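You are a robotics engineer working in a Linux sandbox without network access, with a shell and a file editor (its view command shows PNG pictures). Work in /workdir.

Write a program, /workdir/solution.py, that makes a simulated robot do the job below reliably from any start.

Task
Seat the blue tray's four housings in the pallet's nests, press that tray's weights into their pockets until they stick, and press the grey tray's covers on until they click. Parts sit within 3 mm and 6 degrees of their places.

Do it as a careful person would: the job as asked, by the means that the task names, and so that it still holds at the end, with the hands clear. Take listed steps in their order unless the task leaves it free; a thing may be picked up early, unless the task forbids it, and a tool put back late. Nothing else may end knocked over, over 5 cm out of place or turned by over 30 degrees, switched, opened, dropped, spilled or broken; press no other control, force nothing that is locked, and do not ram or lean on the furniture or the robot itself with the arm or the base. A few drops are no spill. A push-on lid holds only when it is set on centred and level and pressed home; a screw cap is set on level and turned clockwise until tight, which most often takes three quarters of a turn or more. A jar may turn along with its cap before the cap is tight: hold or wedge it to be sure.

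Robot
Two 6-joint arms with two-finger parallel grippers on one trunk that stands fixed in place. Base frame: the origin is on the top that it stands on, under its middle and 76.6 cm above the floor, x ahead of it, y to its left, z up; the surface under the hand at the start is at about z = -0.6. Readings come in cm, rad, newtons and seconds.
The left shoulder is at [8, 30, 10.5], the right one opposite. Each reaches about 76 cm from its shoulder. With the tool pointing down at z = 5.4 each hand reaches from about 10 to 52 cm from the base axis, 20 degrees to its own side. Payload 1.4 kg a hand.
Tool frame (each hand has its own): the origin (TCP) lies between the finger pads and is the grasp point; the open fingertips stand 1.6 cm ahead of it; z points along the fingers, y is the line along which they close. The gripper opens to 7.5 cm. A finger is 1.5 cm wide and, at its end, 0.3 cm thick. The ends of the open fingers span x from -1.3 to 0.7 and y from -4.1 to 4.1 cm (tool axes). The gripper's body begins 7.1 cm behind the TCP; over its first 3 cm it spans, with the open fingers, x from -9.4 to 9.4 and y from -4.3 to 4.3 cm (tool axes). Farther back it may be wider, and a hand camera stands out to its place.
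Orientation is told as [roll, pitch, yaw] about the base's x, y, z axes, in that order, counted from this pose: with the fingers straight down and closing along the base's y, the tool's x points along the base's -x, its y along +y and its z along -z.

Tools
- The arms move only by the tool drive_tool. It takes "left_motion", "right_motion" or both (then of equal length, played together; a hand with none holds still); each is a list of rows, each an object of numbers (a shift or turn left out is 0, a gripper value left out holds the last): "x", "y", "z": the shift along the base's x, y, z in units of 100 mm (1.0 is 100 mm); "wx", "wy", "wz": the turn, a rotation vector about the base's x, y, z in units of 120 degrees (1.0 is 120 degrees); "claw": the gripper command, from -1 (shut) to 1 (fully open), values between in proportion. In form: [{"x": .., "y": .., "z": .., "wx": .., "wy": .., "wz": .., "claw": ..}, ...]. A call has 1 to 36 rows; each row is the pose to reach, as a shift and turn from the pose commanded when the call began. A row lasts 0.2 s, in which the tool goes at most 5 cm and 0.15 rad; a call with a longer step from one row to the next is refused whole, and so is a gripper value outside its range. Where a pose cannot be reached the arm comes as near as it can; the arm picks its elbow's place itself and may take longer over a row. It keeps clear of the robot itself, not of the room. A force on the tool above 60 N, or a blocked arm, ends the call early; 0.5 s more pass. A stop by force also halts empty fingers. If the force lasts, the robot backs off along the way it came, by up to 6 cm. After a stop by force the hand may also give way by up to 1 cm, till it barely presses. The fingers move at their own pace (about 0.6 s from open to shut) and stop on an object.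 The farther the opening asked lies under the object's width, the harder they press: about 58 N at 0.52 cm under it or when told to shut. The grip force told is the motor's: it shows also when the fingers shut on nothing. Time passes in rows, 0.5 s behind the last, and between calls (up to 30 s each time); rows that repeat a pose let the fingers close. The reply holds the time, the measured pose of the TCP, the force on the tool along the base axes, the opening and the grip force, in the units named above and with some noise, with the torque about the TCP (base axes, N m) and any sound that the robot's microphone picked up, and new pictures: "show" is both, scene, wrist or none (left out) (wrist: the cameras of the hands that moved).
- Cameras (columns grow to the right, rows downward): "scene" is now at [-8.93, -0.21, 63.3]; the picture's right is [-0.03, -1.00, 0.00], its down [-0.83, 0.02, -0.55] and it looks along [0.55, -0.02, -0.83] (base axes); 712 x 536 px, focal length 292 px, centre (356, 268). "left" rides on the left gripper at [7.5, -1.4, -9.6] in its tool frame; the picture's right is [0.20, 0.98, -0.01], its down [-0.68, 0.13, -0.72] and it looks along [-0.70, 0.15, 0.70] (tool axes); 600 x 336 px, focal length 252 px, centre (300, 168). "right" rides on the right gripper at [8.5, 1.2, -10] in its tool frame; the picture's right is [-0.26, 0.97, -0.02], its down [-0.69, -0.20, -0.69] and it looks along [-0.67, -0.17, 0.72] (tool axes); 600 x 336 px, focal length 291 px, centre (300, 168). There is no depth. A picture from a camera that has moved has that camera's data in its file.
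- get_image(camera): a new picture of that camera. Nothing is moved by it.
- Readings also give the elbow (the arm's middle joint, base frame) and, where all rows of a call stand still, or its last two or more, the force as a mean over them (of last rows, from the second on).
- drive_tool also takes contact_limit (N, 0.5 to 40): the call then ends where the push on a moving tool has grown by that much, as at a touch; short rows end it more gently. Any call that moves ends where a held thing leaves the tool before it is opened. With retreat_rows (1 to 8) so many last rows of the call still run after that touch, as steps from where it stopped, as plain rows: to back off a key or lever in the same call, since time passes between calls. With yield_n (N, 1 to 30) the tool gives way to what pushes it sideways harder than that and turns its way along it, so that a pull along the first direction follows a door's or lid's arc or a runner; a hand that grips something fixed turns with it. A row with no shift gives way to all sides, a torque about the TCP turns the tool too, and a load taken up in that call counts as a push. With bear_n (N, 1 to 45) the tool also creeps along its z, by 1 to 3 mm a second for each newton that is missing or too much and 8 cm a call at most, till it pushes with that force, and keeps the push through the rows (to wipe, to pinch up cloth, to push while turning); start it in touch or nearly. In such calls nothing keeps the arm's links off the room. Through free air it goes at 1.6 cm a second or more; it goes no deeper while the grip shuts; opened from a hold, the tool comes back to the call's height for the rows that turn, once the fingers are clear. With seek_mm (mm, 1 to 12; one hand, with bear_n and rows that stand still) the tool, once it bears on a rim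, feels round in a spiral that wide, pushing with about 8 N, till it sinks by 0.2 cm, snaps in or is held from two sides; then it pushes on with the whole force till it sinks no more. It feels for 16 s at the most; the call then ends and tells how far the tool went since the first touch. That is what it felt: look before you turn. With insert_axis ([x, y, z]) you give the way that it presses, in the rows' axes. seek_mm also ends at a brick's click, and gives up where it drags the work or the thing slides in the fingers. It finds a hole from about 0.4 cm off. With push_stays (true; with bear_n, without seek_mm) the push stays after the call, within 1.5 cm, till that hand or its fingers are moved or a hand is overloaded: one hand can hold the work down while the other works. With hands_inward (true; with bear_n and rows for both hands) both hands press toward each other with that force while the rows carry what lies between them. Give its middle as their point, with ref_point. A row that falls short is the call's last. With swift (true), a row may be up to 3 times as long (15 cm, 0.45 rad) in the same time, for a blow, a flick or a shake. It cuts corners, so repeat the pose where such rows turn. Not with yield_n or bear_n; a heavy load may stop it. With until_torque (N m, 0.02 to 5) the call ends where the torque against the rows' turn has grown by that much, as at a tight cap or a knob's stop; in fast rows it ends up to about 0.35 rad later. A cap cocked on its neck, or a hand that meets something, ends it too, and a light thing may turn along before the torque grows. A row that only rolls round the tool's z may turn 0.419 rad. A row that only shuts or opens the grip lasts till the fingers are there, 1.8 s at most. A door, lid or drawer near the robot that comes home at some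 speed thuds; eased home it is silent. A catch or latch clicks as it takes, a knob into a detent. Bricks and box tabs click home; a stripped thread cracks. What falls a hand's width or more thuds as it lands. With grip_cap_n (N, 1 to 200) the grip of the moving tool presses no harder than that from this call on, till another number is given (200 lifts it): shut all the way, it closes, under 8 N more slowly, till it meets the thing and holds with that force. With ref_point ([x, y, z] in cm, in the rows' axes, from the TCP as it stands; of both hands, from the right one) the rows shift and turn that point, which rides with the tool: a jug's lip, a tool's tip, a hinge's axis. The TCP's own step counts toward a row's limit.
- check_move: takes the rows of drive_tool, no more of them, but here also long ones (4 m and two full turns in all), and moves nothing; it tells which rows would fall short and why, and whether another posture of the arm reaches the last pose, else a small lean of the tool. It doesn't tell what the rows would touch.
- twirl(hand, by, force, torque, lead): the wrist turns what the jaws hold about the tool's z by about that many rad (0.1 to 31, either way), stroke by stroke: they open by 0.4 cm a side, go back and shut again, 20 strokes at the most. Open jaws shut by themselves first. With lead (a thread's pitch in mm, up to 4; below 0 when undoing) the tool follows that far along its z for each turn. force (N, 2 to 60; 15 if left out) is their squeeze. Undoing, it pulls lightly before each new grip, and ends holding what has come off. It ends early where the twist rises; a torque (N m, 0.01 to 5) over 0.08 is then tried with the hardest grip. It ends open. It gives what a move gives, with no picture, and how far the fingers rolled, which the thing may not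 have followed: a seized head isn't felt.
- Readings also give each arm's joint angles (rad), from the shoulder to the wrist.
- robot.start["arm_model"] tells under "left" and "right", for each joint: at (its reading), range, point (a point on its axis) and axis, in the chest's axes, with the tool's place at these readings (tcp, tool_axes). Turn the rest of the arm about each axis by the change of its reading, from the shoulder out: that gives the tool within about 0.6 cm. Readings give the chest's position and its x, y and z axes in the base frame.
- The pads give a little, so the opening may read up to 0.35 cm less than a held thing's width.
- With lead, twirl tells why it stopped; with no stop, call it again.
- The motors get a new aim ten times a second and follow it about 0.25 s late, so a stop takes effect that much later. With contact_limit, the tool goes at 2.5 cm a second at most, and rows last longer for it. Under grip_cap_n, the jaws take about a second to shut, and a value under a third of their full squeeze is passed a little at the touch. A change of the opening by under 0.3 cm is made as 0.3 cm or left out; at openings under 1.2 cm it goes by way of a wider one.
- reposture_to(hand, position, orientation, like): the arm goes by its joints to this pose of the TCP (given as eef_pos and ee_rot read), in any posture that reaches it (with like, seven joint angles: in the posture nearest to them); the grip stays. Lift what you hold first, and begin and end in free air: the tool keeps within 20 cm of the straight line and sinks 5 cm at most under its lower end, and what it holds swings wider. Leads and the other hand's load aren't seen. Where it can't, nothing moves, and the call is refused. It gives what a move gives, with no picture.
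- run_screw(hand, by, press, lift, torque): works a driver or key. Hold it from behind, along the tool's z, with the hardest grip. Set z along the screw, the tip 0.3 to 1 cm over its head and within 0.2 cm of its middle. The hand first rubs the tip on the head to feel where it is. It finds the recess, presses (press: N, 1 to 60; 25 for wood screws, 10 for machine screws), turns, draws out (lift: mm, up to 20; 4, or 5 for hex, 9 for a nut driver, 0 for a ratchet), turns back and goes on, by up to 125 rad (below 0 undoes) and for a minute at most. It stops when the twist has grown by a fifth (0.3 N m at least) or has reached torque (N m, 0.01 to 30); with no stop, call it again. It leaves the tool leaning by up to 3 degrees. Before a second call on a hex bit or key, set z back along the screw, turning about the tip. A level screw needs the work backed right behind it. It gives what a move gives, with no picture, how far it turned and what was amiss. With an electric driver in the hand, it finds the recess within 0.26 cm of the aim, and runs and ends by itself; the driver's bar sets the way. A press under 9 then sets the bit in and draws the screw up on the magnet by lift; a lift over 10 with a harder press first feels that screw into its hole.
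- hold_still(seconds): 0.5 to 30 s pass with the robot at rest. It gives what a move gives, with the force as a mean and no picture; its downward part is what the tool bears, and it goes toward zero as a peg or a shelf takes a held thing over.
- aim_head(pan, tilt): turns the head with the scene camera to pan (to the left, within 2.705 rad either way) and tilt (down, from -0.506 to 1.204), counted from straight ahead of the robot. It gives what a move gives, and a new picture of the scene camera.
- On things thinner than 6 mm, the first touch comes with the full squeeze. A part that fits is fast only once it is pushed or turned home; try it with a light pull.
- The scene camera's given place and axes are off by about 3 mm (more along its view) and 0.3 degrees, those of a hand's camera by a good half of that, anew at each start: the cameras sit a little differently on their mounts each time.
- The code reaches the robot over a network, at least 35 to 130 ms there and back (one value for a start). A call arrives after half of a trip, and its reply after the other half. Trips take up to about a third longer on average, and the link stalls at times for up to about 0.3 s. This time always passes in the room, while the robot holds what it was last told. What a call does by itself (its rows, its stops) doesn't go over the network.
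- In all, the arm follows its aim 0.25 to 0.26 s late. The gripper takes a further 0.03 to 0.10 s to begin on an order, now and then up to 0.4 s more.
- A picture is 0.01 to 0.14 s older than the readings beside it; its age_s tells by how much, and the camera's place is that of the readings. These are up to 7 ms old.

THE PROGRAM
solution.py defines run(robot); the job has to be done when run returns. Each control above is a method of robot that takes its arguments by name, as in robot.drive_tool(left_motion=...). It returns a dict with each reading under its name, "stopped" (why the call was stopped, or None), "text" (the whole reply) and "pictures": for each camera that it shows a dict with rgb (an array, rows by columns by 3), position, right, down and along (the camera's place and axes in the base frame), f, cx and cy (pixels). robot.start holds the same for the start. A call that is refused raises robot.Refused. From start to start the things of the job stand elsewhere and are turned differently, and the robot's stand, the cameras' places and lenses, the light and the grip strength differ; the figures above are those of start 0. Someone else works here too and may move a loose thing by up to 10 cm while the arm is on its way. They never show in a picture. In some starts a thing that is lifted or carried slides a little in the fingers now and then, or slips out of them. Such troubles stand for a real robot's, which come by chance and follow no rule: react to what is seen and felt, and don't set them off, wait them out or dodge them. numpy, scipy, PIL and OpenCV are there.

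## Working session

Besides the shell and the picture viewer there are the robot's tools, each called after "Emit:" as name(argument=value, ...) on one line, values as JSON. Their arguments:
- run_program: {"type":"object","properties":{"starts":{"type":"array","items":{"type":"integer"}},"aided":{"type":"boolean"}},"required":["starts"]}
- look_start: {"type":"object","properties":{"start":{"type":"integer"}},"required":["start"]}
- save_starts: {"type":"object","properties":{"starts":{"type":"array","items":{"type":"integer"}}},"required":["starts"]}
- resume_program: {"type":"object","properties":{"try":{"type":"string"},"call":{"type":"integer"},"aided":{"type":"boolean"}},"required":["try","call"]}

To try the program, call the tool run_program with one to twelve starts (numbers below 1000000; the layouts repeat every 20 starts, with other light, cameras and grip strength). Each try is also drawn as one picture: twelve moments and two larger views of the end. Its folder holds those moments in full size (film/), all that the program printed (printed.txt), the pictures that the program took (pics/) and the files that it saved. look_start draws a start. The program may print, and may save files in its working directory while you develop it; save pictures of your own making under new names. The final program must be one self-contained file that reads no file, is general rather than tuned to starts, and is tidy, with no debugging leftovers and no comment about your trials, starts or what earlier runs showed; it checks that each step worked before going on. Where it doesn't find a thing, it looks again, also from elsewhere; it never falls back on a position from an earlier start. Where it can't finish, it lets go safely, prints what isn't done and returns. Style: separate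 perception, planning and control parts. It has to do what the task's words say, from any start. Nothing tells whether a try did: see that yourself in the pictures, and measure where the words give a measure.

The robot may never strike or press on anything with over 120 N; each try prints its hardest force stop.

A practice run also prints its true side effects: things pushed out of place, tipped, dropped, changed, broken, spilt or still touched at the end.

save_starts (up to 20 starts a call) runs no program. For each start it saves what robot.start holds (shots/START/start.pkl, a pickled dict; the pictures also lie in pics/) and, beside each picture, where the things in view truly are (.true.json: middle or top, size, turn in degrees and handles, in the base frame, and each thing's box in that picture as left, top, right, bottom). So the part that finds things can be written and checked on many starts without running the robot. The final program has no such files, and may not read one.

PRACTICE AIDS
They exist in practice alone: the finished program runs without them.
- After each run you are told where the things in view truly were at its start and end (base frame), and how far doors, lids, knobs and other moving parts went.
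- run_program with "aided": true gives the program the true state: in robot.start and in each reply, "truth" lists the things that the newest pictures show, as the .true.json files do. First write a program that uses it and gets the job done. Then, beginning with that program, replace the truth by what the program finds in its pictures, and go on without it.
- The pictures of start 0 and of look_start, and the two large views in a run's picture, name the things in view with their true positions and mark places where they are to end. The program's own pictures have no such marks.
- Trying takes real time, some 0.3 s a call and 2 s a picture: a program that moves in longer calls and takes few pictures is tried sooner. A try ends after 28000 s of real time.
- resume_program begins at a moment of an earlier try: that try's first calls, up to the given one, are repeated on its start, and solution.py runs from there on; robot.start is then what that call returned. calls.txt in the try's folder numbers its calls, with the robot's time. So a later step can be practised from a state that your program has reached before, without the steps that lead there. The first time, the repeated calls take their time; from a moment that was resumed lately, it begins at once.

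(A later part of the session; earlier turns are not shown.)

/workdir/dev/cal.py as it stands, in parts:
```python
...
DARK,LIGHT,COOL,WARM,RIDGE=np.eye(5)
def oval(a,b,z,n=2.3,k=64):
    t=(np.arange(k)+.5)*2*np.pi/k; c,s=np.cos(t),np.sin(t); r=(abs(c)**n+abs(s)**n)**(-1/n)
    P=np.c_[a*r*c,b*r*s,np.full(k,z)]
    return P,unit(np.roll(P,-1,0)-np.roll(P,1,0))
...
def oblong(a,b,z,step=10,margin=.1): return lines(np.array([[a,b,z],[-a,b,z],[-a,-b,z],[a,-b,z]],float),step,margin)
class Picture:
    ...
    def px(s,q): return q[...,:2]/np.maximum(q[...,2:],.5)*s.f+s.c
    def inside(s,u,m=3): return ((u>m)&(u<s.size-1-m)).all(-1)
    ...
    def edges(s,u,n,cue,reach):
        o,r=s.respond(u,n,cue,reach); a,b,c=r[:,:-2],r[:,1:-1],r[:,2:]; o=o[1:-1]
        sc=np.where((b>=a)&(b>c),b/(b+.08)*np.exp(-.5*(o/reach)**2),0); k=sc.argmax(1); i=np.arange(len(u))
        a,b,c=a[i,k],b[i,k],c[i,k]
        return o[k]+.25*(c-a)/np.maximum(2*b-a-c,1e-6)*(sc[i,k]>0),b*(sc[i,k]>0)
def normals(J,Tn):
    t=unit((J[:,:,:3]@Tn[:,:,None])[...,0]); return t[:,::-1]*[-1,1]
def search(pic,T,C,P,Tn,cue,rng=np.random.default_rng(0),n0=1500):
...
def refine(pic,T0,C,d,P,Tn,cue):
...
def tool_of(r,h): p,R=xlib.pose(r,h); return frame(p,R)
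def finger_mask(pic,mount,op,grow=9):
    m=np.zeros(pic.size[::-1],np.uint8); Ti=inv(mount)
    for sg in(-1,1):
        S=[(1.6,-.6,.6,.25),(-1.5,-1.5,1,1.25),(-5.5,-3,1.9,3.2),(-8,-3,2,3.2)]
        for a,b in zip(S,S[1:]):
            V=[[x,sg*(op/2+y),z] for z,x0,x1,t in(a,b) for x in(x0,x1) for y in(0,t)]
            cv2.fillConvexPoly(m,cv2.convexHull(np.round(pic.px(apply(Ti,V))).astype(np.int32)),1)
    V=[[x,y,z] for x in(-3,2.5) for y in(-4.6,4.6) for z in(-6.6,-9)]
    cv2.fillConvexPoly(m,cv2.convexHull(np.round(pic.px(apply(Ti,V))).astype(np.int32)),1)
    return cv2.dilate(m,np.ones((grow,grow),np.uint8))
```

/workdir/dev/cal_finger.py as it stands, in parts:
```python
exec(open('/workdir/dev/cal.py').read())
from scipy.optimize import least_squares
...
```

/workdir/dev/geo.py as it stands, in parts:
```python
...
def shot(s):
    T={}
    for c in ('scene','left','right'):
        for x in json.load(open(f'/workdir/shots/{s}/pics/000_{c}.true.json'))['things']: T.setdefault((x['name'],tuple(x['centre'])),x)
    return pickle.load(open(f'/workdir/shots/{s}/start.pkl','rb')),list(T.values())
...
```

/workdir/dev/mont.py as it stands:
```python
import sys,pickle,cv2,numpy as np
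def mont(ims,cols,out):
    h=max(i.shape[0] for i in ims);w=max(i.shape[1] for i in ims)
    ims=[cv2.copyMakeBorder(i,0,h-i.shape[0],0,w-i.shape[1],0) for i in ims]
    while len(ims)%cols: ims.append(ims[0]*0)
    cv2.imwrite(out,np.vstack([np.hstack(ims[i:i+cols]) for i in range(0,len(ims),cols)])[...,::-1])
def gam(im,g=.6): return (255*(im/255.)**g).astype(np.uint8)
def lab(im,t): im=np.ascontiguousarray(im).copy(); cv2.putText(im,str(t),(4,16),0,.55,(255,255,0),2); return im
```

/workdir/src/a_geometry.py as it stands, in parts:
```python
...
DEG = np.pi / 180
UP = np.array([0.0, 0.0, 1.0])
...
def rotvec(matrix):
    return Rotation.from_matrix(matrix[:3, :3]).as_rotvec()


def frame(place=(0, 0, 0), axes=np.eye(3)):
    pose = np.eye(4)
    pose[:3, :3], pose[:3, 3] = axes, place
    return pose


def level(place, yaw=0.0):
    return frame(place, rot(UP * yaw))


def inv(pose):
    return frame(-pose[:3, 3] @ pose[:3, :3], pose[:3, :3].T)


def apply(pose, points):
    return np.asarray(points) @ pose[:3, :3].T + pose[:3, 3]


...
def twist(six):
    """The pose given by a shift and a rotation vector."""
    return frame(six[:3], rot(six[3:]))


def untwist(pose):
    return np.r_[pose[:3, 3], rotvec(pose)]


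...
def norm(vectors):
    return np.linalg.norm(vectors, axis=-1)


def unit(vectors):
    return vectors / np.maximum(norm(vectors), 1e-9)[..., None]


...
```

View /workdir/v/a.png

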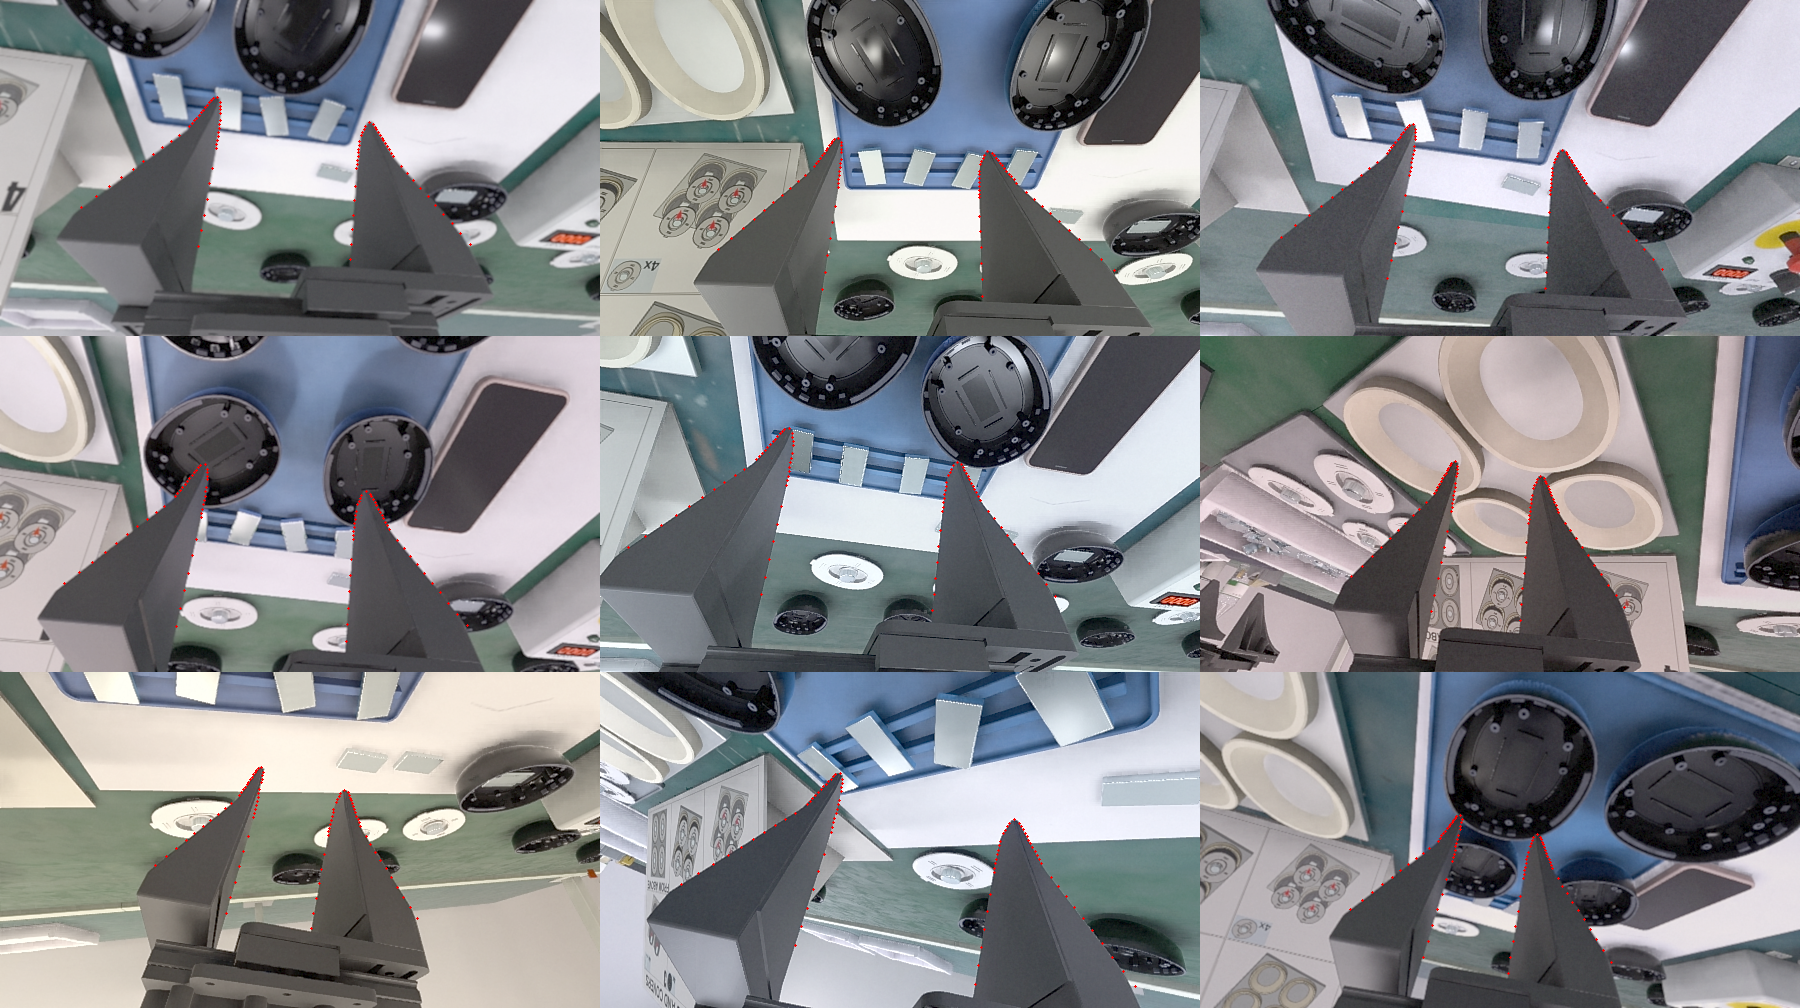

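```bash
cd /workdir; python3 - <<'E'
s=open('dev/cal.py').read()
s=s.replace("S=[(1.6,-.6,.6,.25),(-1.5,-1.5,1,1.25),(-5.5,-3,1.9,3.2),(-8,-3,2,3.2)]","S=[(1.55,-.45,.65,.26),(-1.22,-2.9,.67,.74),(-5.6,-4,.69,2.56),(-7.5,-4,.69,2.6)]").replace("for x in(-3,2.5) for y in(-4.6,4.6) for z in(-6.6,-9)","for x in(-8,.3) for y in(-4.6,4.6) for z in(-6.9,-9)")
open('dev/cal.py','w').write(s)
E
cat > dev/cal_shapes.py <<'E'
exec(open('/workdir/dev/cal.py').read())
SH=dict(n_out=[5.7,4.65,0,2.3],n_in=[5.1,4.05,0,2.3],n_floor=[3.85,2.85,-1.35,2.3],plate=[12.5,10.5,-1.35,0],off=[6.25,5.25,0,0],
 h_out=[5.3,4.25,0,2.3],h_ridge=[5.22,4.17,0,2.3],c_far=[5.25,4.25,0,2.3],c_near=[5.25,4.25,0,2.3],c_rec=[3.1,2.,.2,2.],w_far=[2.2,1.1,0,0],w_near=[2.2,1.1,0,0])
CU={'pallet':[('n_out',LIGHT+WARM,0),('n_in',DARK,0),('n_floor',COOL,0),('plate',LIGHT,0)],'housing':[('h_out',DARK,-1),('h_ridge',RIDGE,1)],'cover':[('c_far',LIGHT,-1),('c_near',LIGHT,1),('c_rec',DARK,0)],'weight':[('w_far',LIGHT+WARM,-1),('w_near',LIGHT+WARM,1)]}
def curve(n,S):
    a,b,z,e=S[n]
    if n=='plate': return oblong(a,b,z,16,.6)
    if n[0]=='w': return oblong(a,b,z,.25,.15)
    P,T=oval(a,b,z,e,48 if n[0]=='n' else 80)
    if n[0]=='n': return np.vstack([P+[i*S['off'][0],j*S['off'][1],0] for i in(-1,1) for j in(-1,1)]),np.tile(T,(4,1))
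    return P,T
def things(T):
    z0=[t for t in T if t['name']=='nest pallet'][0]['foot_top_z'][0]; O=[]
    for t in T:
        k={'nest pallet':'pallet','speaker housing':'housing','ballast weight':'weight','housing cover':'cover'}.get(t['name'])
        if not k: continue
        p=level([*t['centre'][:2],z0+dict(pallet=2.55,housing=4.4,weight=2.08,cover=1.1)[k]],(t['yaw']+90*(t['size'][1]>t['size'][0]))*DEG)
        O.append([k,p@frame([-.22*(k=='cover'),0,0])])
    return O
def within(q,a,b): return abs(q[:,0]/a)**2.3+abs(q[:,1]/b)**2.3<1
def hidden(W,eye,O):
    hid=np.zeros(len(W),bool)
    for k,T in O:
        if k=='weight': continue
        for o in ([[i*6.25,j*5.25,0] for i in(-1,1) for j in(-1,1)] if k=='pallet' else [[0,0,0]]):
            q=apply(inv(T),W)-o; e=apply(inv(T),eye)-o
            def at(z): return q+(e-q)*((z-q[:,2])/(e[2]-q[:,2]))[:,None]
            D=dict(pallet=[(5.8,4.75,0)],housing=[(5.45,4.4,0),(5.3,4.3,-1.5),(4.5,3.5,-3)],cover=[(5.3,4.3,0),(1.3,1.3,1)])[k]; h=np.zeros(len(W),bool)
            for a,b,z in D: h|=(q[:,2]<z-.3)&within(at(z),a,b)
            if k=='pallet': h&=~(within(q,5,4)&within(at(0),4.9,3.85))
            hid|=h
    return hid
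def visible(v,O,cam,maxd=32):
    out=[]; pic=v['pic']
    for j,(k,T) in enumerate(O):
        eye=apply(inv(T),cam[:3,3])
        for n,cue,side in CU[k]:
            P,Tn=curve(n,SH); q=apply(inv(cam)@T,P); u=pic.px(q); ok=pic.inside(u,5)&(q[:,2]>3)&(norm(q)<maxd)&(unit(eye-P)[:,2]>.4)
            if not ok.any(): continue
            ui=np.clip(u,0,pic.size-1).astype(int); ok&=v['mask'][ui[:,1],ui[:,0]]==0
            f=(np.cross(Tn,UP)*unit(eye-P)).sum(1)
            if side<0: ok&=f<.05
            if side>0: ok&=f>(.2 if k=='housing' else .05)
            ok&=~hidden(apply(T,P),cam[:3,3],O)
            if ok.any(): out.append((j,n,ok,P[ok],Tn[ok],np.tile(cue,(ok.sum(),1))))
    return out
def load(s):
    L=pickle.load(open(f'runs/011_start{s}/log.pkl','rb')); V=[]
    for i,(tag,r,c) in enumerate(L):
        for h,d in r.get('pictures',{}).items():
            if h=='scene' or i<3: continue
            pic=Picture(d); tool=tool_of(r,h); V.append(dict(i=i,tag=tag,h=h,pic=pic,tool=tool,mask=finger_mask(pic,inv(tool)@pic.told,r[h+'_opening'],15)))
    return things(L[0][1]['truth']),V
def draw(v,O):
    im=gam(v['pic'].raw); im[v['mask']>0]//=2
    for j,n,ok,P,Tn,cue in visible(v,O,v['cam']):
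        for u in v['pic'].px(apply(inv(v['cam'])@O[j][1],P)): cv2.circle(im,tuple(np.round(u).astype(int)),1,(255,0,0),-1)
    return lab(im,f"{v['i']} {v['good']:.2f}")
if sys.argv[-1]=='init':
  for s in (1,7,10,14):
    O,V=load(s)
    for v in V:
        pic=v['pic']; mount=inv(v['tool'])@pic.told; tool=v['tool']; C=np.diag([.6]*3+[.04]*3)**2
        for it in range(2):
            vis=visible(v,O,tool@mount); B=frame(tool[:3,3])
            P=np.vstack([apply(inv(B)@O[j][1],P) for j,n,ok,P,Tn,cue in vis]); Tn=np.vstack([Tn@O[j][1][:3,:3].T for j,n,ok,P_,Tn,cue in vis]); cue=np.vstack([x[5] for x in vis])
            T=inv(tool@mount)@B; t=time.time(); d,c=search(pic,T,C*(1 if it==0 else .1),P,Tn,cue,n0=4000); t=time.time()-t
            d,H,good,*_=refine(pic,T,C,d,P,Tn,cue); v['cam']=B@inv(T@twist(d)); tool=v['cam']@inv(mount)
        v['good']=good.mean(); pic._dt=None
        if v['i']%6==0 or good.mean()<.6: print(s,v['i'],v['h'],len(P),f'{c:.2f} {good.mean():.2f} {t:.2f}s',tool[:3,3]-v['tool'][:3,3],rotvec(tool@inv(v['tool']))/DEG)
    pickle.dump((O,[(v['cam'],v['good']) for v in V]),open(f'dev/cams{s}.pkl','wb'))
    if s==7: mont([draw(v,O) for v in V[1::7][:9]],3,'v/a.png')
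E
time python3 dev/cal_shapes.py init
```

```text
1 6 left 286 0.42 0.68 0.01s [0.03  0.37  0.041] [-2.231  0.034  2.197]
1 18 left 218 0.37 0.79 0.01s [-0.434  0.45   0.237] [-2.078  0.634  2.128]
1 22 left 342 0.46 0.56 0.01s [-0.459 -0.24  -0.115] [-1.69   2.583  2.184]
1 23 left 333 0.56 0.50 0.01s [-0.621  0.239 -0.129] [-1.755  2.099  1.278]
1 24 left 363 0.42 0.56 0.01s [-0.53   0.399 -0.273] [-0.536  1.027  2.773]
1 25 left 424 0.52 0.52 0.01s [-0.556 -0.405  0.243] [-1.028  0.551  2.804]
1 26 left 436 0.50 0.50 0.01s [-0.57  -0.409  0.311] [-1.103  0.449  2.781]
1 27 left 433 0.53 0.51 0.01s [-0.449 -0.273  0.351] [-1.317  0.823  2.98 ]
1 28 left 396 0.52 0.54 0.01s [-0.446 -0.331  0.259] [-1.05   0.664  3.081]
1 29 left 426 0.52 0.48 0.01s [-0.585 -0.334  0.404] [-1.482  0.956  2.668]
1 30 left 421 0.51 0.49 0.01s [-0.543 -0.434  0.293] [-1.091  0.532  2.862]
1 31 left 431 0.53 0.50 0.01s [-0.396 -0.266  0.333] [-1.222  0.719  3.118]
1 32 left 420 0.49 0.52 0.01s [-0.435 -0.286  0.268] [-1.092  0.551  3.023]
1 33 left 427 0.53 0.53 0.01s [-0.551 -0.411  0.269] [-1.067  0.549  2.867]
1 34 left 436 0.49 0.51 0.01s [-0.547 -0.387  0.216] [-1.074  0.558  2.902]
1 35 left 430 0.52 0.50 0.01s [-0.559 -0.31   0.422] [-1.468  1.033  2.766]
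1 36 left 400 0.48 0.57 0.01s [-0.551 -0.145 -0.116] [-2.042  0.125  2.613]
1 37 left 264 0.53 0.46 0.01s [-0.391 -0.189 -0.025] [-2.347  0.427  2.592]
1 38 left 382 0.47 0.55 0.01s [-0.773 -0.056 -0.059] [-1.272  1.227  2.555]
1 39 left 238 0.42 0.58 0.01s [-0.589 -0.094 -0.326] [-3.11  -0.154  1.834]
1 40 left 385 0.48 0.55 0.01s [-0.852 -0.165 -0.37 ] [-1.78   1.356  1.919]
1 41 left 280 0.52 0.49 0.01s [-0.811 -0.258 -0.617] [-2.84  -1.422  1.934]
1 42 left 367 0.53 0.45 0.01s [-0.709  0.17   0.06 ] [-0.808  1.268  2.692]
1 48 right 487 0.41 0.65 0.01s [-0.111  0.341  0.265] [ 0.988 -1.258  1.052]
1 54 right 447 0.46 0.63 0.01s [ 0.024 -0.172  0.128] [ 0.361 -2.199  0.368]
1 57 right 587 0.49 0.52 0.01s [-0.362  0.256 -0.182] [ 1.443 -0.871  0.93 ]
1 58 right 264 0.42 0.53 0.01s [-0.175  0.213 -0.251] [0.019 0.066 0.801]
1 59 right 342 0.45 0.56 0.01s [-0.257  0.145  0.02 ] [ 0.191 -0.094  0.594]
1 60 right 362 0.45 0.56 0.01s [-0.335  0.425 -0.049] [ 1.188 -0.334  1.208]
1 61 right 369 0.46 0.55 0.01s [-0.454  0.506 -0.032] [ 1.261 -0.299  1.276]
1 62 right 365 0.46 0.51 0.01s [-0.28   0.364 -0.138] [ 1.063 -0.255  1.004]
1 63 right 358 0.46 0.56 0.01s [-0.323  0.337 -0.167] [ 0.916 -0.245  1.051]
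1 64 right 366 0.46 0.55 0.01s [-0.488  0.465 -0.048] [ 1.159 -0.242  1.282]
1 65 right 359 0.44 0.57 0.01s [-0.268  0.393 -0.056] [ 1.273 -0.329  0.986]
1 66 right 364 0.46 0.57 0.01s [-0.495  0.439 -0.13 ] [ 0.988 -0.246  1.281]
1 67 right 372 0.48 0.54 0.01s [-0.509  0.429 -0.149] [ 0.907 -0.3    1.294]
1 68 right 369 0.46 0.54 0.01s [-0.258  0.398 -0.066] [ 1.253 -0.348  0.947]
1 69 right 378 0.45 0.52 0.01s [-0.269  0.4   -0.063] [ 1.243 -0.368  0.984]
1 70 right 373 0.44 0.53 0.01s [-0.321  0.311 -0.043] [ 1.236 -0.299  1.006]
1 71 right 376 0.54 0.47 0.01s [-0.218  0.225 -0.072] [ 0.995 -1.678  0.652]
1 72 right 312 0.48 0.53 0.01s [-0.469  0.271 -0.187] [-0.337 -0.001  1.707]
1 73 right 426 0.48 0.53 0.01s [-0.321  0.532  0.035] [ 0.926 -0.978  1.13 ]
1 74 right 425 0.52 0.44 0.01s [-0.162  0.16   0.105] [ 0.632 -0.273  0.655]
1 75 right 555 0.45 0.53 0.01s [-0.608  0.228 -0.214] [ 0.523 -0.466  0.934]
1 76 right 375 0.43 0.54 0.01s [-0.353  0.632 -0.154] [ 0.529 -0.539  0.694]
1 77 right 387 0.50 0.50 0.01s [-0.313  0.292 -0.083] [ 0.278 -1.237  1.033]
1 78 right 377 0.51 0.49 0.01s [-0.471  0.196  0.065] [ 1.214 -0.43   1.309]
7 6 left 177 0.35 0.81 0.01s [-0.382 -0.232  0.026] [ 3.012  0.828 -6.134]
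7 7 left 363 0.50 0.51 0.01s [0.238 0.15  0.623] [ 1.205  1.004 -7.583]
7 18 left 172 0.37 0.74 0.01s [-0.553 -0.307 -0.422] [ 1.93   4.447 -6.693]
7 22 left 298 0.43 0.59 0.01s [0.193 0.184 0.103] [ 2.954  1.927 -6.701]
7 23 left 274 0.43 0.58 0.01s [ 0.441  0.037 -0.137] [ 3.36  -2.834 -5.959]
7 24 left 390 0.46 0.48 0.01s [ 0.612 -0.273  0.277] [ 3.082  0.738 -7.453]
7 25 left 466 0.47 0.50 0.01s [ 0.057  0.68  -0.425] [ 2.5   -1.431 -7.263]
7 26 left 457 0.48 0.48 0.01s [-0.154  0.468 -0.229] [ 2.589 -1.161 -7.243]
7 27 left 467 0.47 0.51 0.01s [ 0.018  0.792 -0.39 ] [ 2.153 -1.282 -7.358]
7 28 left 490 0.48 0.53 0.01s [ 0.072  0.689 -0.403] [ 2.496 -1.53  -7.287]
7 29 left 467 0.48 0.50 0.01s [-0.178  0.568 -0.318] [ 2.324 -1.8   -7.476]
7 30 left 458 0.49 0.52 0.01s [-0.214  0.688 -0.36 ] [ 1.991 -1.489 -7.552]
7 31 left 466 0.49 0.51 0.01s [ 0.054  0.689 -0.324] [ 2.353 -1.568 -7.18 ]
7 32 left 477 0.49 0.51 0.01s [ 0.058  0.669 -0.37 ] [ 2.435 -1.41  -7.12 ]
7 33 left 480 0.49 0.50 0.01s [-0.13   0.534 -0.411] [ 2.462 -1.413 -7.385]
7 34 left 463 0.47 0.52 0.01s [-0.156  0.56  -0.43 ] [ 2.306 -1.713 -7.566]
7 35 left 477 0.48 0.51 0.01s [-0.094  0.601 -0.338] [ 2.423 -1.511 -7.319]
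7 36 left 335 0.48 0.51 0.01s [-0.514  0.168  0.088] [-0.44   0.638 -7.729]
7 37 left 226 0.48 0.47 0.01s [-0.072  0.291 -0.223] [ 4.358  0.893 -6.293]
7 38 left 283 0.51 0.51 0.01s [-0.528  0.162 -0.201] [ 2.8    0.775 -7.976]
7 39 left 362 0.50 0.53 0.01s [ 0.768 -0.018 -0.096] [ 0.198 -1.677 -7.08 ]
7 40 left 232 0.47 0.57 0.01s [-0.224  0.049  0.12 ] [ 2.702  1.576 -6.995]
7 41 left 244 0.51 0.56 0.01s [-0.453 -0.118  0.006] [ 0.693  2.502 -6.73 ]
7 42 left 299 0.51 0.48 0.01s [-0.489  0.15   0.266] [ 0.263  0.941 -7.396]
7 43 left 260 0.54 0.49 0.01s [-0.296  0.811 -0.214] [ 4.654 -0.435 -7.063]
7 48 right 502 0.47 0.56 0.01s [ 0.53  -1.28  -0.264] [-3.217  2.994  0.94 ]
7 53 right 281 0.48 0.57 0.01s [ 0.647 -1.3   -0.709] [-2.049  1.878  1.212]
7 54 right 320 0.45 0.61 0.01s [ 0.966 -1.147 -0.175] [-2.787  1.716  1.329]
7 57 right 297 0.51 0.52 0.01s [ 0.343 -1.175 -0.609] [-1.837  2.254  0.428]
7 58 right 338 0.48 0.52 0.01s [ 0.198 -1.281 -0.353] [-3.116  2.721  0.614]
7 59 right 297 0.55 0.46 0.01s [ 0.843 -1.187 -0.851] [-5.952 -0.158 -1.723]
7 60 right 298 0.56 0.47 0.01s [ 0.908 -1.166 -1.06 ] [-5.425  0.327 -0.22 ]
7 61 right 280 0.54 0.48 0.01s [ 0.958 -1.182 -0.91 ] [-5.282  1.115 -0.5  ]
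7 62 right 301 0.51 0.48 0.01s [ 1.04  -1.583 -0.939] [-4.706  1.087  0.275]
7 63 right 313 0.56 0.45 0.01s [ 1.068 -1.554 -0.944] [-4.755  1.102  0.226]
7 64 right 300 0.54 0.48 0.01s [ 0.906 -1.137 -0.947] [-5.07   0.498 -0.166]
7 65 right 272 0.56 0.47 0.01s [ 1.09  -1.261 -0.932] [-4.944  0.643 -0.055]
7 66 right 307 0.56 0.44 0.01s [ 0.839 -1.488 -0.927] [-4.553  1.133  0.613]
7 67 right 322 0.53 0.46 0.01s [ 0.807 -1.498 -0.909] [-4.786  1.195  0.456]
7 68 right 301 0.54 0.47 0.01s [ 1.072 -1.623 -0.835] [-4.438  1.043  0.287]
7 69 right 306 0.51 0.49 0.01s [ 1.099 -1.22  -0.957] [-4.935  0.723 -0.144]
7 70 right 307 0.53 0.47 0.01s [ 1.024 -1.589 -0.821] [-4.654  1.079  0.19 ]
7 72 right 321 0.46 0.52 0.01s [ 0.22  -1.302 -0.532] [-2.599  2.579  1.108]
7 73 right 334 0.52 0.47 0.01s [ 0.78  -1.432 -1.058] [-3.868  0.875  0.647]
7 74 right 414 0.52 0.46 0.01s [ 0.548 -1.461 -1.148] [-3.255  1.68   1.088]
7 75 right 408 0.46 0.54 0.01s [ 0.806 -1.605 -0.632] [-3.336  1.544  0.75 ]
7 76 right 415 0.51 0.52 0.01s [ 0.892 -1.114 -0.517] [-5.073  0.937  0.434]
7 77 right 268 0.47 0.51 0.01s [ 0.579 -1.174 -0.475] [-3.631  2.631  0.767]
7 78 right 464 0.51 0.55 0.01s [ 0.687 -1.563 -0.814] [-3.786  1.506  1.191]
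10 6 left 337 0.38 0.73 0.01s [0.231 0.49  0.041] [0.665 1.167 2.6  ]
10 7 left 180 0.49 0.58 0.01s [ 0.348  0.247 -0.048] [-0.149  0.185  2.657]
10 8 left 349 0.48 0.48 0.01s [0.237 0.016 0.035] [ 1.716 -0.125  2.982]
10 18 left 264 0.26 0.92 0.01s [ 0.083  0.468 -0.434] [0.883 1.438 2.541]
10 22 left 463 0.53 0.49 0.01s [ 0.269  0.236 -0.45 ] [ 1.137 -0.36   2.86 ]
10 23 left 354 0.46 0.56 0.01s [ 0.251  0.394 -0.647] [ 0.181 -1.713  2.168]
10 24 left 511 0.45 0.55 0.01s [ 0.359  0.299 -0.722] [ 1.688 -0.283  2.86 ]
10 25 left 357 0.43 0.58 0.01s [-0.183  0.142 -0.797] [1.151 0.167 3.112]
10 26 left 367 0.41 0.60 0.01s [-0.376  0.048 -0.708] [1.019 0.131 2.908]
10 27 left 360 0.42 0.56 0.01s [-0.145  0.134 -0.796] [1.176 0.188 3.06 ]
10 28 left 344 0.44 0.58 0.01s [-0.161  0.145 -0.849] [1.244 0.196 2.968]
10 29 left 346 0.43 0.57 0.01s [-0.408  0.082 -0.805] [1.219 0.115 2.83 ]
10 30 left 358 0.46 0.55 0.01s [-0.395 -0.032 -0.819] [ 1.631 -0.037  3.22 ]
10 31 left 364 0.40 0.59 0.01s [-0.163  0.143 -0.736] [1.005 0.165 3.122]
10 33 left 341 0.43 0.60 0.01s [-0.376  0.063 -0.843] [1.222 0.122 2.784]
10 34 left 353 0.39 0.57 0.01s [-0.347  0.091 -0.861] [1.059 0.122 2.912]
10 35 left 356 0.41 0.58 0.01s [-0.328  0.056 -0.779] [1.15  0.147 2.85 ]
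10 36 left 398 0.46 0.62 0.01s [-0.161  0.135 -0.726] [ 1.353 -0.033  3.167]
10 37 left 443 0.46 0.50 0.01s [ 0.136  0.012 -0.363] [ 1.63  -0.098  2.701]
10 38 left 306 0.56 0.44 0.01s [-0.31   0.142 -0.381] [ 2.    -0.541  3.103]
10 39 left 389 0.54 0.52 0.01s [-0.02   0.106 -0.516] [ 0.772 -0.675  2.883]
10 40 left 427 0.44 0.54 0.01s [ 0.002 -0.11  -0.585] [ 0.48  -1.539  2.601]
10 41 left 418 0.47 0.57 0.01s [ 0.187  0.099 -0.688] [ 1.171 -1.572  2.801]
10 42 left 344 0.50 0.53 0.01s [-0.12   0.08  -0.385] [ 0.741 -0.204  3.089]
10 48 right 334 0.40 0.62 0.01s [ 0.182 -0.18   0.227] [ 1.828 -2.081  0.638]
10 50 right 346 0.40 0.60 0.01s [ 0.083 -0.285  0.26 ] [ 1.702 -1.381  0.654]
10 54 right 447 0.38 0.67 0.01s [ 0.151  0.364 -0.06 ] [ 1.673 -1.905  0.084]
10 57 right 259 0.42 0.58 0.01s [-0.002  0.45  -0.069] [0.74  0.992 1.955]
10 58 right 412 0.50 0.48 0.01s [-0.064  0.119 -0.155] [ 1.901  0.25  -0.445]
10 59 right 431 0.49 0.51 0.01s [ 0.19   0.019 -0.089] [ 2.115 -1.421 -0.175]
10 60 right 567 0.48 0.51 0.01s [ 0.009  0.416 -0.367] [ 1.768 -0.198 -0.09 ]
10 61 right 574 0.47 0.54 0.01s [ 0.017  0.447 -0.287] [ 1.823 -0.321 -0.432]
10 62 right 570 0.50 0.53 0.01s [ 0.162  0.279 -0.417] [ 1.76  -0.161 -0.406]
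10 63 right 555 0.49 0.50 0.01s [ 0.156  0.306 -0.396] [ 1.793 -0.093 -0.391]
10 64 right 567 0.48 0.52 0.01s [ 0.026  0.425 -0.36 ] [ 1.862 -0.228 -0.098]
10 65 right 568 0.46 0.50 0.01s [ 0.142  0.312 -0.368] [ 1.782 -0.24  -0.202]
10 66 right 564 0.48 0.51 0.01s [ 0.006  0.403 -0.437] [ 1.801 -0.131 -0.107]
10 67 right 566 0.47 0.54 0.01s [-0.053  0.446 -0.412] [ 1.752 -0.176 -0.103]
10 68 right 570 0.47 0.53 0.01s [ 0.142  0.327 -0.372] [ 1.816 -0.23  -0.322]
10 69 right 582 0.47 0.54 0.01s [ 0.102  0.352 -0.407] [ 1.724 -0.276 -0.292]
10 70 right 578 0.47 0.53 0.01s [ 0.084  0.328 -0.343] [ 1.777 -0.171 -0.29 ]
10 71 right 601 0.47 0.55 0.01s [-0.061  0.405 -0.04 ] [1.888 0.104 0.202]
10 72 right 376 0.48 0.52 0.01s [ 0.145  0.257 -0.055] [2.51  0.701 0.624]
10 73 right 481 0.54 0.54 0.01s [ 0.017  0.211 -0.242] [ 1.736 -0.643  0.098]
10 74 right 503 0.44 0.56 0.01s [ 0.173 -0.096  0.127] [ 1.702 -1.33   0.037]
10 75 right 311 0.48 0.57 0.01s [-0.355  0.667 -0.263] [0.548 0.865 0.482]
10 76 right 210 0.51 0.46 0.01s [-0.171  0.427 -0.011] [ 1.071 -0.41   0.473]
10 78 right 624 0.43 0.55 0.01s [-0.042  0.508 -0.357] [ 2.217  0.443 -0.541]
14 6 left 113 0.42 0.61 0.01s [ 1.142 -1.641  0.331] [-5.855  6.224  2.77 ]
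14 7 left 333 0.54 0.45 0.01s [-0.273  0.183  0.62 ] [2.172 4.6   2.167]
14 8 left 302 0.52 0.54 0.01s [-0.509 -0.388 -0.735] [-0.091  5.564  1.209]
14 10 left 250 0.47 0.50 0.01s [ 0.077 -0.631  0.022] [-4.879  4.389  0.663]
14 18 left 198 0.35 0.82 0.01s [-0.574 -0.573 -1.   ] [-0.817  7.01   0.945]
14 22 left 383 0.47 0.50 0.01s [-0.037  1.667 -0.175] [3.06  5.125 1.974]
14 23 left 213 0.47 0.47 0.01s [ 0.394  1.491 -0.362] [1.038 3.713 0.031]
14 24 left 497 0.49 0.51 0.01s [ 0.537  2.361 -0.769] [5.369 4.13  2.063]
14 25 left 497 0.53 0.54 0.01s [ 0.463  1.819 -1.24 ] [4.722 3.972 1.129]
14 26 left 485 0.54 0.53 0.01s [ 0.374  1.813 -1.195] [4.352 3.632 0.826]
14 27 left 487 0.56 0.53 0.01s [ 0.547  1.866 -1.235] [4.735 3.978 1.441]
14 28 left 497 0.52 0.51 0.01s [ 0.604  1.905 -1.245] [4.998 4.26  1.378]
14 29 left 490 0.56 0.55 0.01s [ 0.39   1.759 -1.204] [4.81  3.942 1.335]
14 30 left 478 0.54 0.52 0.01s [ 0.385  1.764 -1.241] [4.757 4.016 1.109]
14 31 left 490 0.53 0.52 0.01s [ 0.573  1.931 -1.182] [4.721 3.881 1.247]
14 32 left 511 0.52 0.50 0.01s [ 0.696  1.852 -1.185] [5.183 4.379 1.747]
14 33 left 486 0.53 0.50 0.01s [ 0.511  1.706 -1.202] [5.271 4.54  1.518]
14 34 left 516 0.53 0.51 0.01s [ 0.382  1.873 -1.308] [4.229 3.483 0.828]
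14 35 left 495 0.55 0.52 0.01s [ 0.464  1.805 -1.171] [4.705 3.874 0.987]
14 36 left 391 0.47 0.45 0.01s [-0.265  1.079  0.201] [2.686 5.86  1.061]
14 37 left 342 0.52 0.49 0.01s [ 0.425  1.265 -0.615] [3.357 5.337 1.96 ]
14 38 left 413 0.45 0.51 0.01s [0.434 1.91  0.176] [4.058 4.685 1.954]
14 39 left 309 0.51 0.44 0.01s [0.669 2.022 0.529] [4.159 4.117 1.91 ]
14 40 left 369 0.52 0.47 0.01s [ 0.481  1.454 -0.397] [2.292 5.669 1.648]
14 41 left 215 0.50 0.45 0.01s [ 0.07   1.12  -1.123] [1.373 4.596 0.097]
14 42 left 627 0.49 0.53 0.01s [0.636 1.778 0.001] [4.804 3.446 2.05 ]
14 43 left 439 0.44 0.49 0.01s [-0.059  1.661 -0.222] [3.312 5.418 1.766]
14 48 right 250 0.34 0.68 0.01s [ 0.381 -0.425  0.11 ] [ 1.395 -2.277 -2.688]
14 51 right 462 0.40 0.58 0.01s [-0.066  0.317  0.091] [ 0.476 -1.858 -2.673]
14 54 right 289 0.37 0.71 0.01s [ 0.352  0.283 -0.286] [ 0.029 -1.496 -2.291]
14 57 right 562 0.47 0.59 0.01s [ 0.065  0.454 -0.189] [ 0.43  -2.679 -2.617]
14 58 right 364 0.49 0.49 0.01s [-0.695  0.396  0.18 ] [ 0.727 -1.736 -3.052]
14 60 right 446 0.48 0.49 0.01s [-0.368  0.912 -0.121] [ 1.402 -1.869 -3.184]
14 61 right 452 0.47 0.48 0.01s [-0.565  0.956 -0.044] [ 1.344 -2.364 -2.799]
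14 62 right 454 0.48 0.50 0.01s [-0.247  0.812 -0.149] [ 1.244 -1.904 -3.312]
14 63 right 456 0.44 0.52 0.01s [-0.242  0.701 -0.023] [ 1.381 -1.232 -2.912]
14 64 right 457 0.48 0.48 0.01s [-0.361  0.801 -0.118] [ 1.766 -2.015 -2.794]
14 65 right 437 0.48 0.53 0.01s [-0.258  0.836 -0.052] [ 1.4   -1.937 -3.362]
14 66 right 455 0.46 0.50 0.01s [-0.415  0.931 -0.116] [ 1.275 -1.861 -3.083]
14 67 right 483 0.50 0.55 0.01s [-0.434  0.927 -0.169] [ 1.179 -2.299 -2.99 ]
14 68 right 460 0.46 0.50 0.01s [-0.251  0.809 -0.065] [ 1.385 -1.998 -3.328]
14 69 right 462 0.50 0.50 0.01s [-0.232  0.854 -0.1  ] [ 1.275 -1.81  -3.393]
14 70 right 466 0.49 0.54 0.01s [-0.311  0.837 -0.09 ] [ 1.213 -2.479 -3.345]
14 71 right 305 0.50 0.56 0.01s [-0.644  0.449  0.123] [ 0.462 -1.61  -3.133]
14 72 right 493 0.49 0.51 0.01s [-0.461  0.857 -0.105] [ 0.457 -2.393 -2.607]
14 73 right 580 0.48 0.56 0.01s [-0.03   0.765 -0.419] [ 0.889 -2.936 -2.849]
14 74 right 379 0.43 0.48 0.01s [-0.422  0.661 -0.001] [ 0.457 -1.571 -3.162]
14 75 right 397 0.45 0.51 0.01s [-0.488  0.864 -0.293] [ 0.916 -2.723 -3.251]
14 76 right 306 0.49 0.51 0.01s [-0.467  0.859 -0.132] [ 0.796 -1.569 -3.066]
14 77 right 574 0.44 0.56 0.01s [-0.366  0.941  0.101] [ 1.679 -2.035 -2.612]
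14 78 right 489 0.44 0.57 0.01s [-0.173  0.643  0.001] [ 1.587 -2.689 -2.577]
real	0m29.689s
user	0m57.550s
sys	0m0.826s
```

View /workdir/v/a.png

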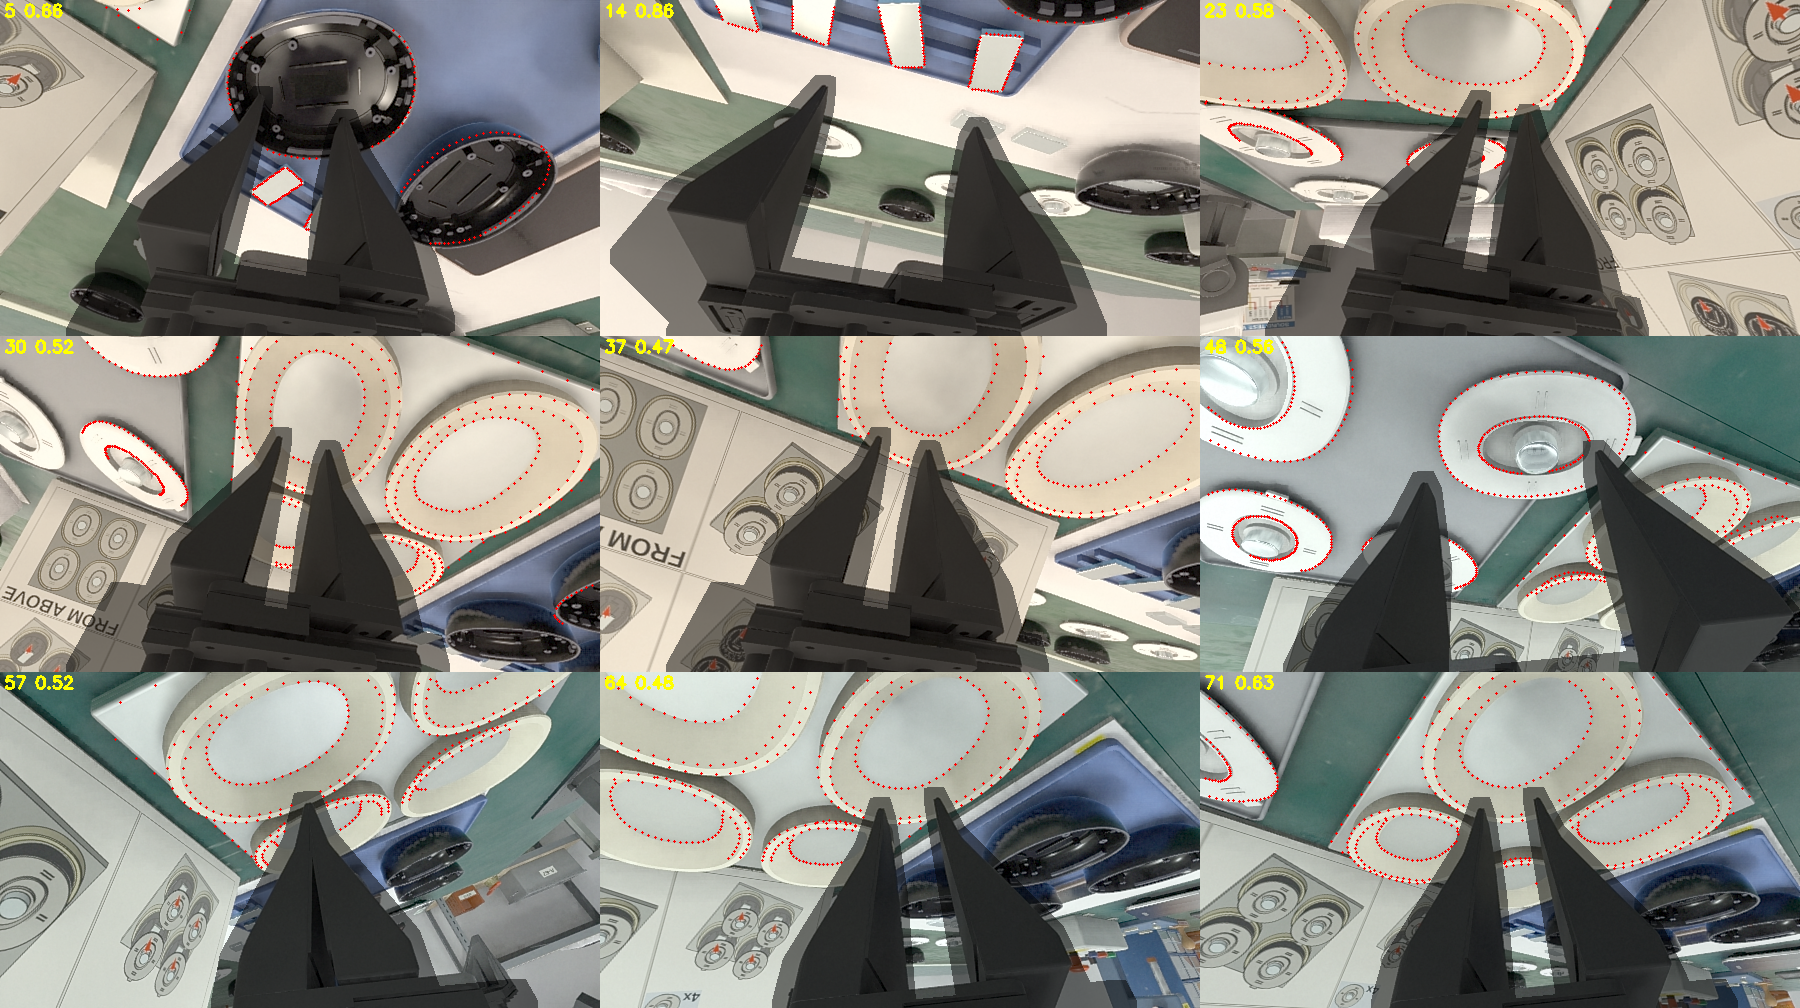

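```bash
cd /workdir; cat > dev/cal_ba.py <<'E'
exec(open('/workdir/dev/cal_shapes.py').read())
D=[]
for s in (1,7,10,14):
    O,V=load(s); _,C=pickle.load(open(f'dev/cams{s}.pkl','rb'))
    for v,(c,g) in zip(V,C): v['cam']=c; v['good']=g; v['pic'].raw=v['pic'].raw if s==7 else None
    D.append((s,O,[o[1].copy() for o in O],V))
SH['n_floor']=[3.75,2.75,-1.6,2.3]; SH['plate']=[12.5,10.5,-1.6,0]
SH={k:np.array(v,float) for k,v in SH.items()}; S0={k:v.copy() for k,v in SH.items()}; names=list(SH); NS=4*len(names)
sg={k:np.array([.3,.3,.4,.3]) for k in SH}
for k in('n_out','h_ridge','c_far','w_far'): sg[k][2]=1e-4
sg['off'][:]=1e-4
for it,(reach,sc) in enumerate([(7,3)]*3+[(4,1.5)]*3+[(3,.8)]*2+[(2,.5)]*3):
    N=NS+sum(6*(len(O)+len(V)) for s,O,_,V in D); H=np.zeros((N,N)); g=np.zeros(N); RR={}
    def prior(i,r,s): ix=i+np.arange(len(r)); H[ix,ix]+=np.array(s)**-2.; g[ix]-=r/np.array(s)**2
    for i,k in enumerate(names): prior(4*i,SH[k]-S0[k],sg[k])
    dP={}
    for n in names:
        if n=='off': continue
        dP[n]=np.stack([(curve(n,{**SH,m:SH[m]+1e-3*e})[0]-curve(n,SH)[0])/1e-3 for m in(n,'off') for e in np.eye(4)],2)
    b=NS
    for s,O,O0,V in D:
        for j,o in enumerate(O): prior(b+6*j,untwist(inv(O0[j])@o[1]),[.06,.06,.3 if o[0]=='cover' else .05]+[.001 if o[0]=='pallet' else .03]*2+[.01])
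        for i,v in enumerate(V):
            c=b+6*len(O)+6*i; prior(c,np.zeros(6),[.5]*3+[.05]*3); pic=v['pic']; G=[]
            for j,n,ok,P,Tn,cue in visible(v,O,v['cam']):
                T=inv(v['cam'])@O[j][1]; u,J=pic.jac(T,P); nn=normals(J,Tn); o,st=pic.edges(u,nn,cue,reach); Jo=(nn[:,None]@J)[:,0]
                Jc=-(nn[:,None]@pic.jac(np.eye(4),apply(T,P))[1])[:,0]; A=np.c_[(Jo[:,None,:3]@dP[n][ok])[:,0],Jo,Jc]
                w=st**2/(st**2+.02**2)/(1+(o/sc)**2)**2/sc**2/3; ix=np.r_[4*names.index(n)+np.arange(4),4*names.index('off')+np.arange(4),b+6*j+np.arange(6),c+np.arange(6)]
                H[np.ix_(ix,ix)]+=A.T@(A*w[:,None]); g[ix]+=A.T@(w*o); RR.setdefault(n,[]).append(np.c_[o,st]); G+=list((abs(o)<1)&(st>.016))
            v['good']=np.mean(G); v['H']=H[c:c+6,c:c+6].copy()
        b+=6*(len(O)+len(V))
    d=np.linalg.solve(H,g); b=NS
    for i,k in enumerate(names): SH[k]+=d[4*i:4*i+4]
    for s,O,O0,V in D:
        for o in O: o[1]=o[1]@twist(d[b:b+6]); b+=6
        for v in V: v['cam']=v['cam']@twist(d[b:b+6]); b+=6
for n in names:
    R=np.vstack(RR.get(n,[[0,0]])); print(n,SH[n],len(R),'res',np.percentile(abs(R[:,0]),[50,90]),'strength',np.percentile(R[:,1],[10,50,90]))
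for s,O,O0,V in D:
    print(s,'good',np.percentile([v['good'] for v in V],[0,10,50]))
    pickle.dump((O,[(v['cam'],v['H']) for v in V]),open(f'dev/ba{s}.pkl','wb'))
for k in CU:
    E=np.array([untwist(inv(a)@o[1]) for s,O,O0,V in D for a,o in zip(O0,O) if o[0]==k]); E[:,3:]/=DEG; print(k,np.median(E,0),E.std(0),abs(E).max(0))
s,O,O0,V=D[1]; mont([draw(v,O) for v in V[1::7][:9]],3,'v/a.png')
E
export OMP_NUM_THREADS=1; time python3 dev/cal_ba.py; python3 - <<'E'
import sys; sys.path.insert(0,'/workdir/dev')
from geo import *
for n in ('speaker housing','housing cover','ballast weight'):
    print(n,sorted([(t['tilt'],s) for s in range(40) for t in shot(s)[1] if t['name']==n and t['tilt']>0])[::-1][:25])
E
```

```text
n_out [ 5.859  4.803 -0.     2.237] 18230 res [0.198 0.788] strength [0.064 0.277 0.54 ]
n_in [5.285 4.231 0.092 2.243] 18839 res [0.083 0.286] strength [0.026 0.075 0.135]
n_floor [ 3.834  2.781 -1.273  2.239] 18450 res [0.202 0.586] strength [0.029 0.043 0.056]
plate [12.594 10.527 -1.351  0.   ] 3275 res [0.293 0.87 ] strength [0.22  0.342 0.473]
off [6.25 5.25 0.   0.  ] 1 res [0. 0.] strength [0. 0. 0.]
h_out [ 5.151  4.104 -0.016  2.236] 4538 res [0.15  0.759] strength [0.265 0.387 0.494]
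h_ridge [5.205 4.147 0.    2.257] 2846 res [0.136 0.689] strength [0.073 0.217 0.344]
c_far [5.319 4.266 0.    2.25 ] 5499 res [0.101 0.384] strength [0.199 0.277 0.468]
c_near [ 5.335  4.283 -0.071  2.231] 5645 res [0.099 0.366] strength [0.302 0.398 0.49 ]
c_rec [2.946 1.894 0.228 2.24 ] 10741 res [0.141 0.624] strength [0.103 0.272 0.415]
w_far [2.21 1.11 0.   0.  ] 3811 res [0.128 0.453] strength [0.177 0.328 0.497]
w_near [ 2.201  1.098 -0.043  0.   ] 2807 res [0.125 0.395] strength [0.29  0.407 0.522]
1 good [0.874 0.913 0.951]
7 good [0.857 0.926 0.961]
10 good [0.841 0.905 0.941]
14 good [0.63  0.927 0.956]
pallet [ 0.009 -0.006 -0.096 -0.015  0.004  0.07 ] [0.017 0.034 0.015 0.01  0.008 0.282] [0.033 0.057 0.119 0.03  0.018 0.415]
housing [ 0.006  0.039  0.018 -0.073 -0.022 -0.057] [0.044 0.074 0.013 0.148 0.168 0.243] [0.076 0.129 0.037 0.325 0.493 0.502]
cover [-0.051  0.02   0.111 -0.029  0.029 -0.032] [0.075 0.122 0.044 0.493 0.508 0.29 ] [0.151 0.182 0.23  1.778 1.39  0.551]
weight [ 0.005 -0.04   0.009  0.001 -0.037  0.049] [0.029 0.052 0.012 0.499 0.266 0.228] [0.069 0.093 0.02  1.005 0.668 0.464]
speaker housing []
housing cover [(2, 37), (2, 27), (2, 17), (2, 7), (1, 36), (1, 34), (1, 16), (1, 14)]
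ballast weight []
real	0m40.212s
user	0m39.686s
sys	0m0.520s
```

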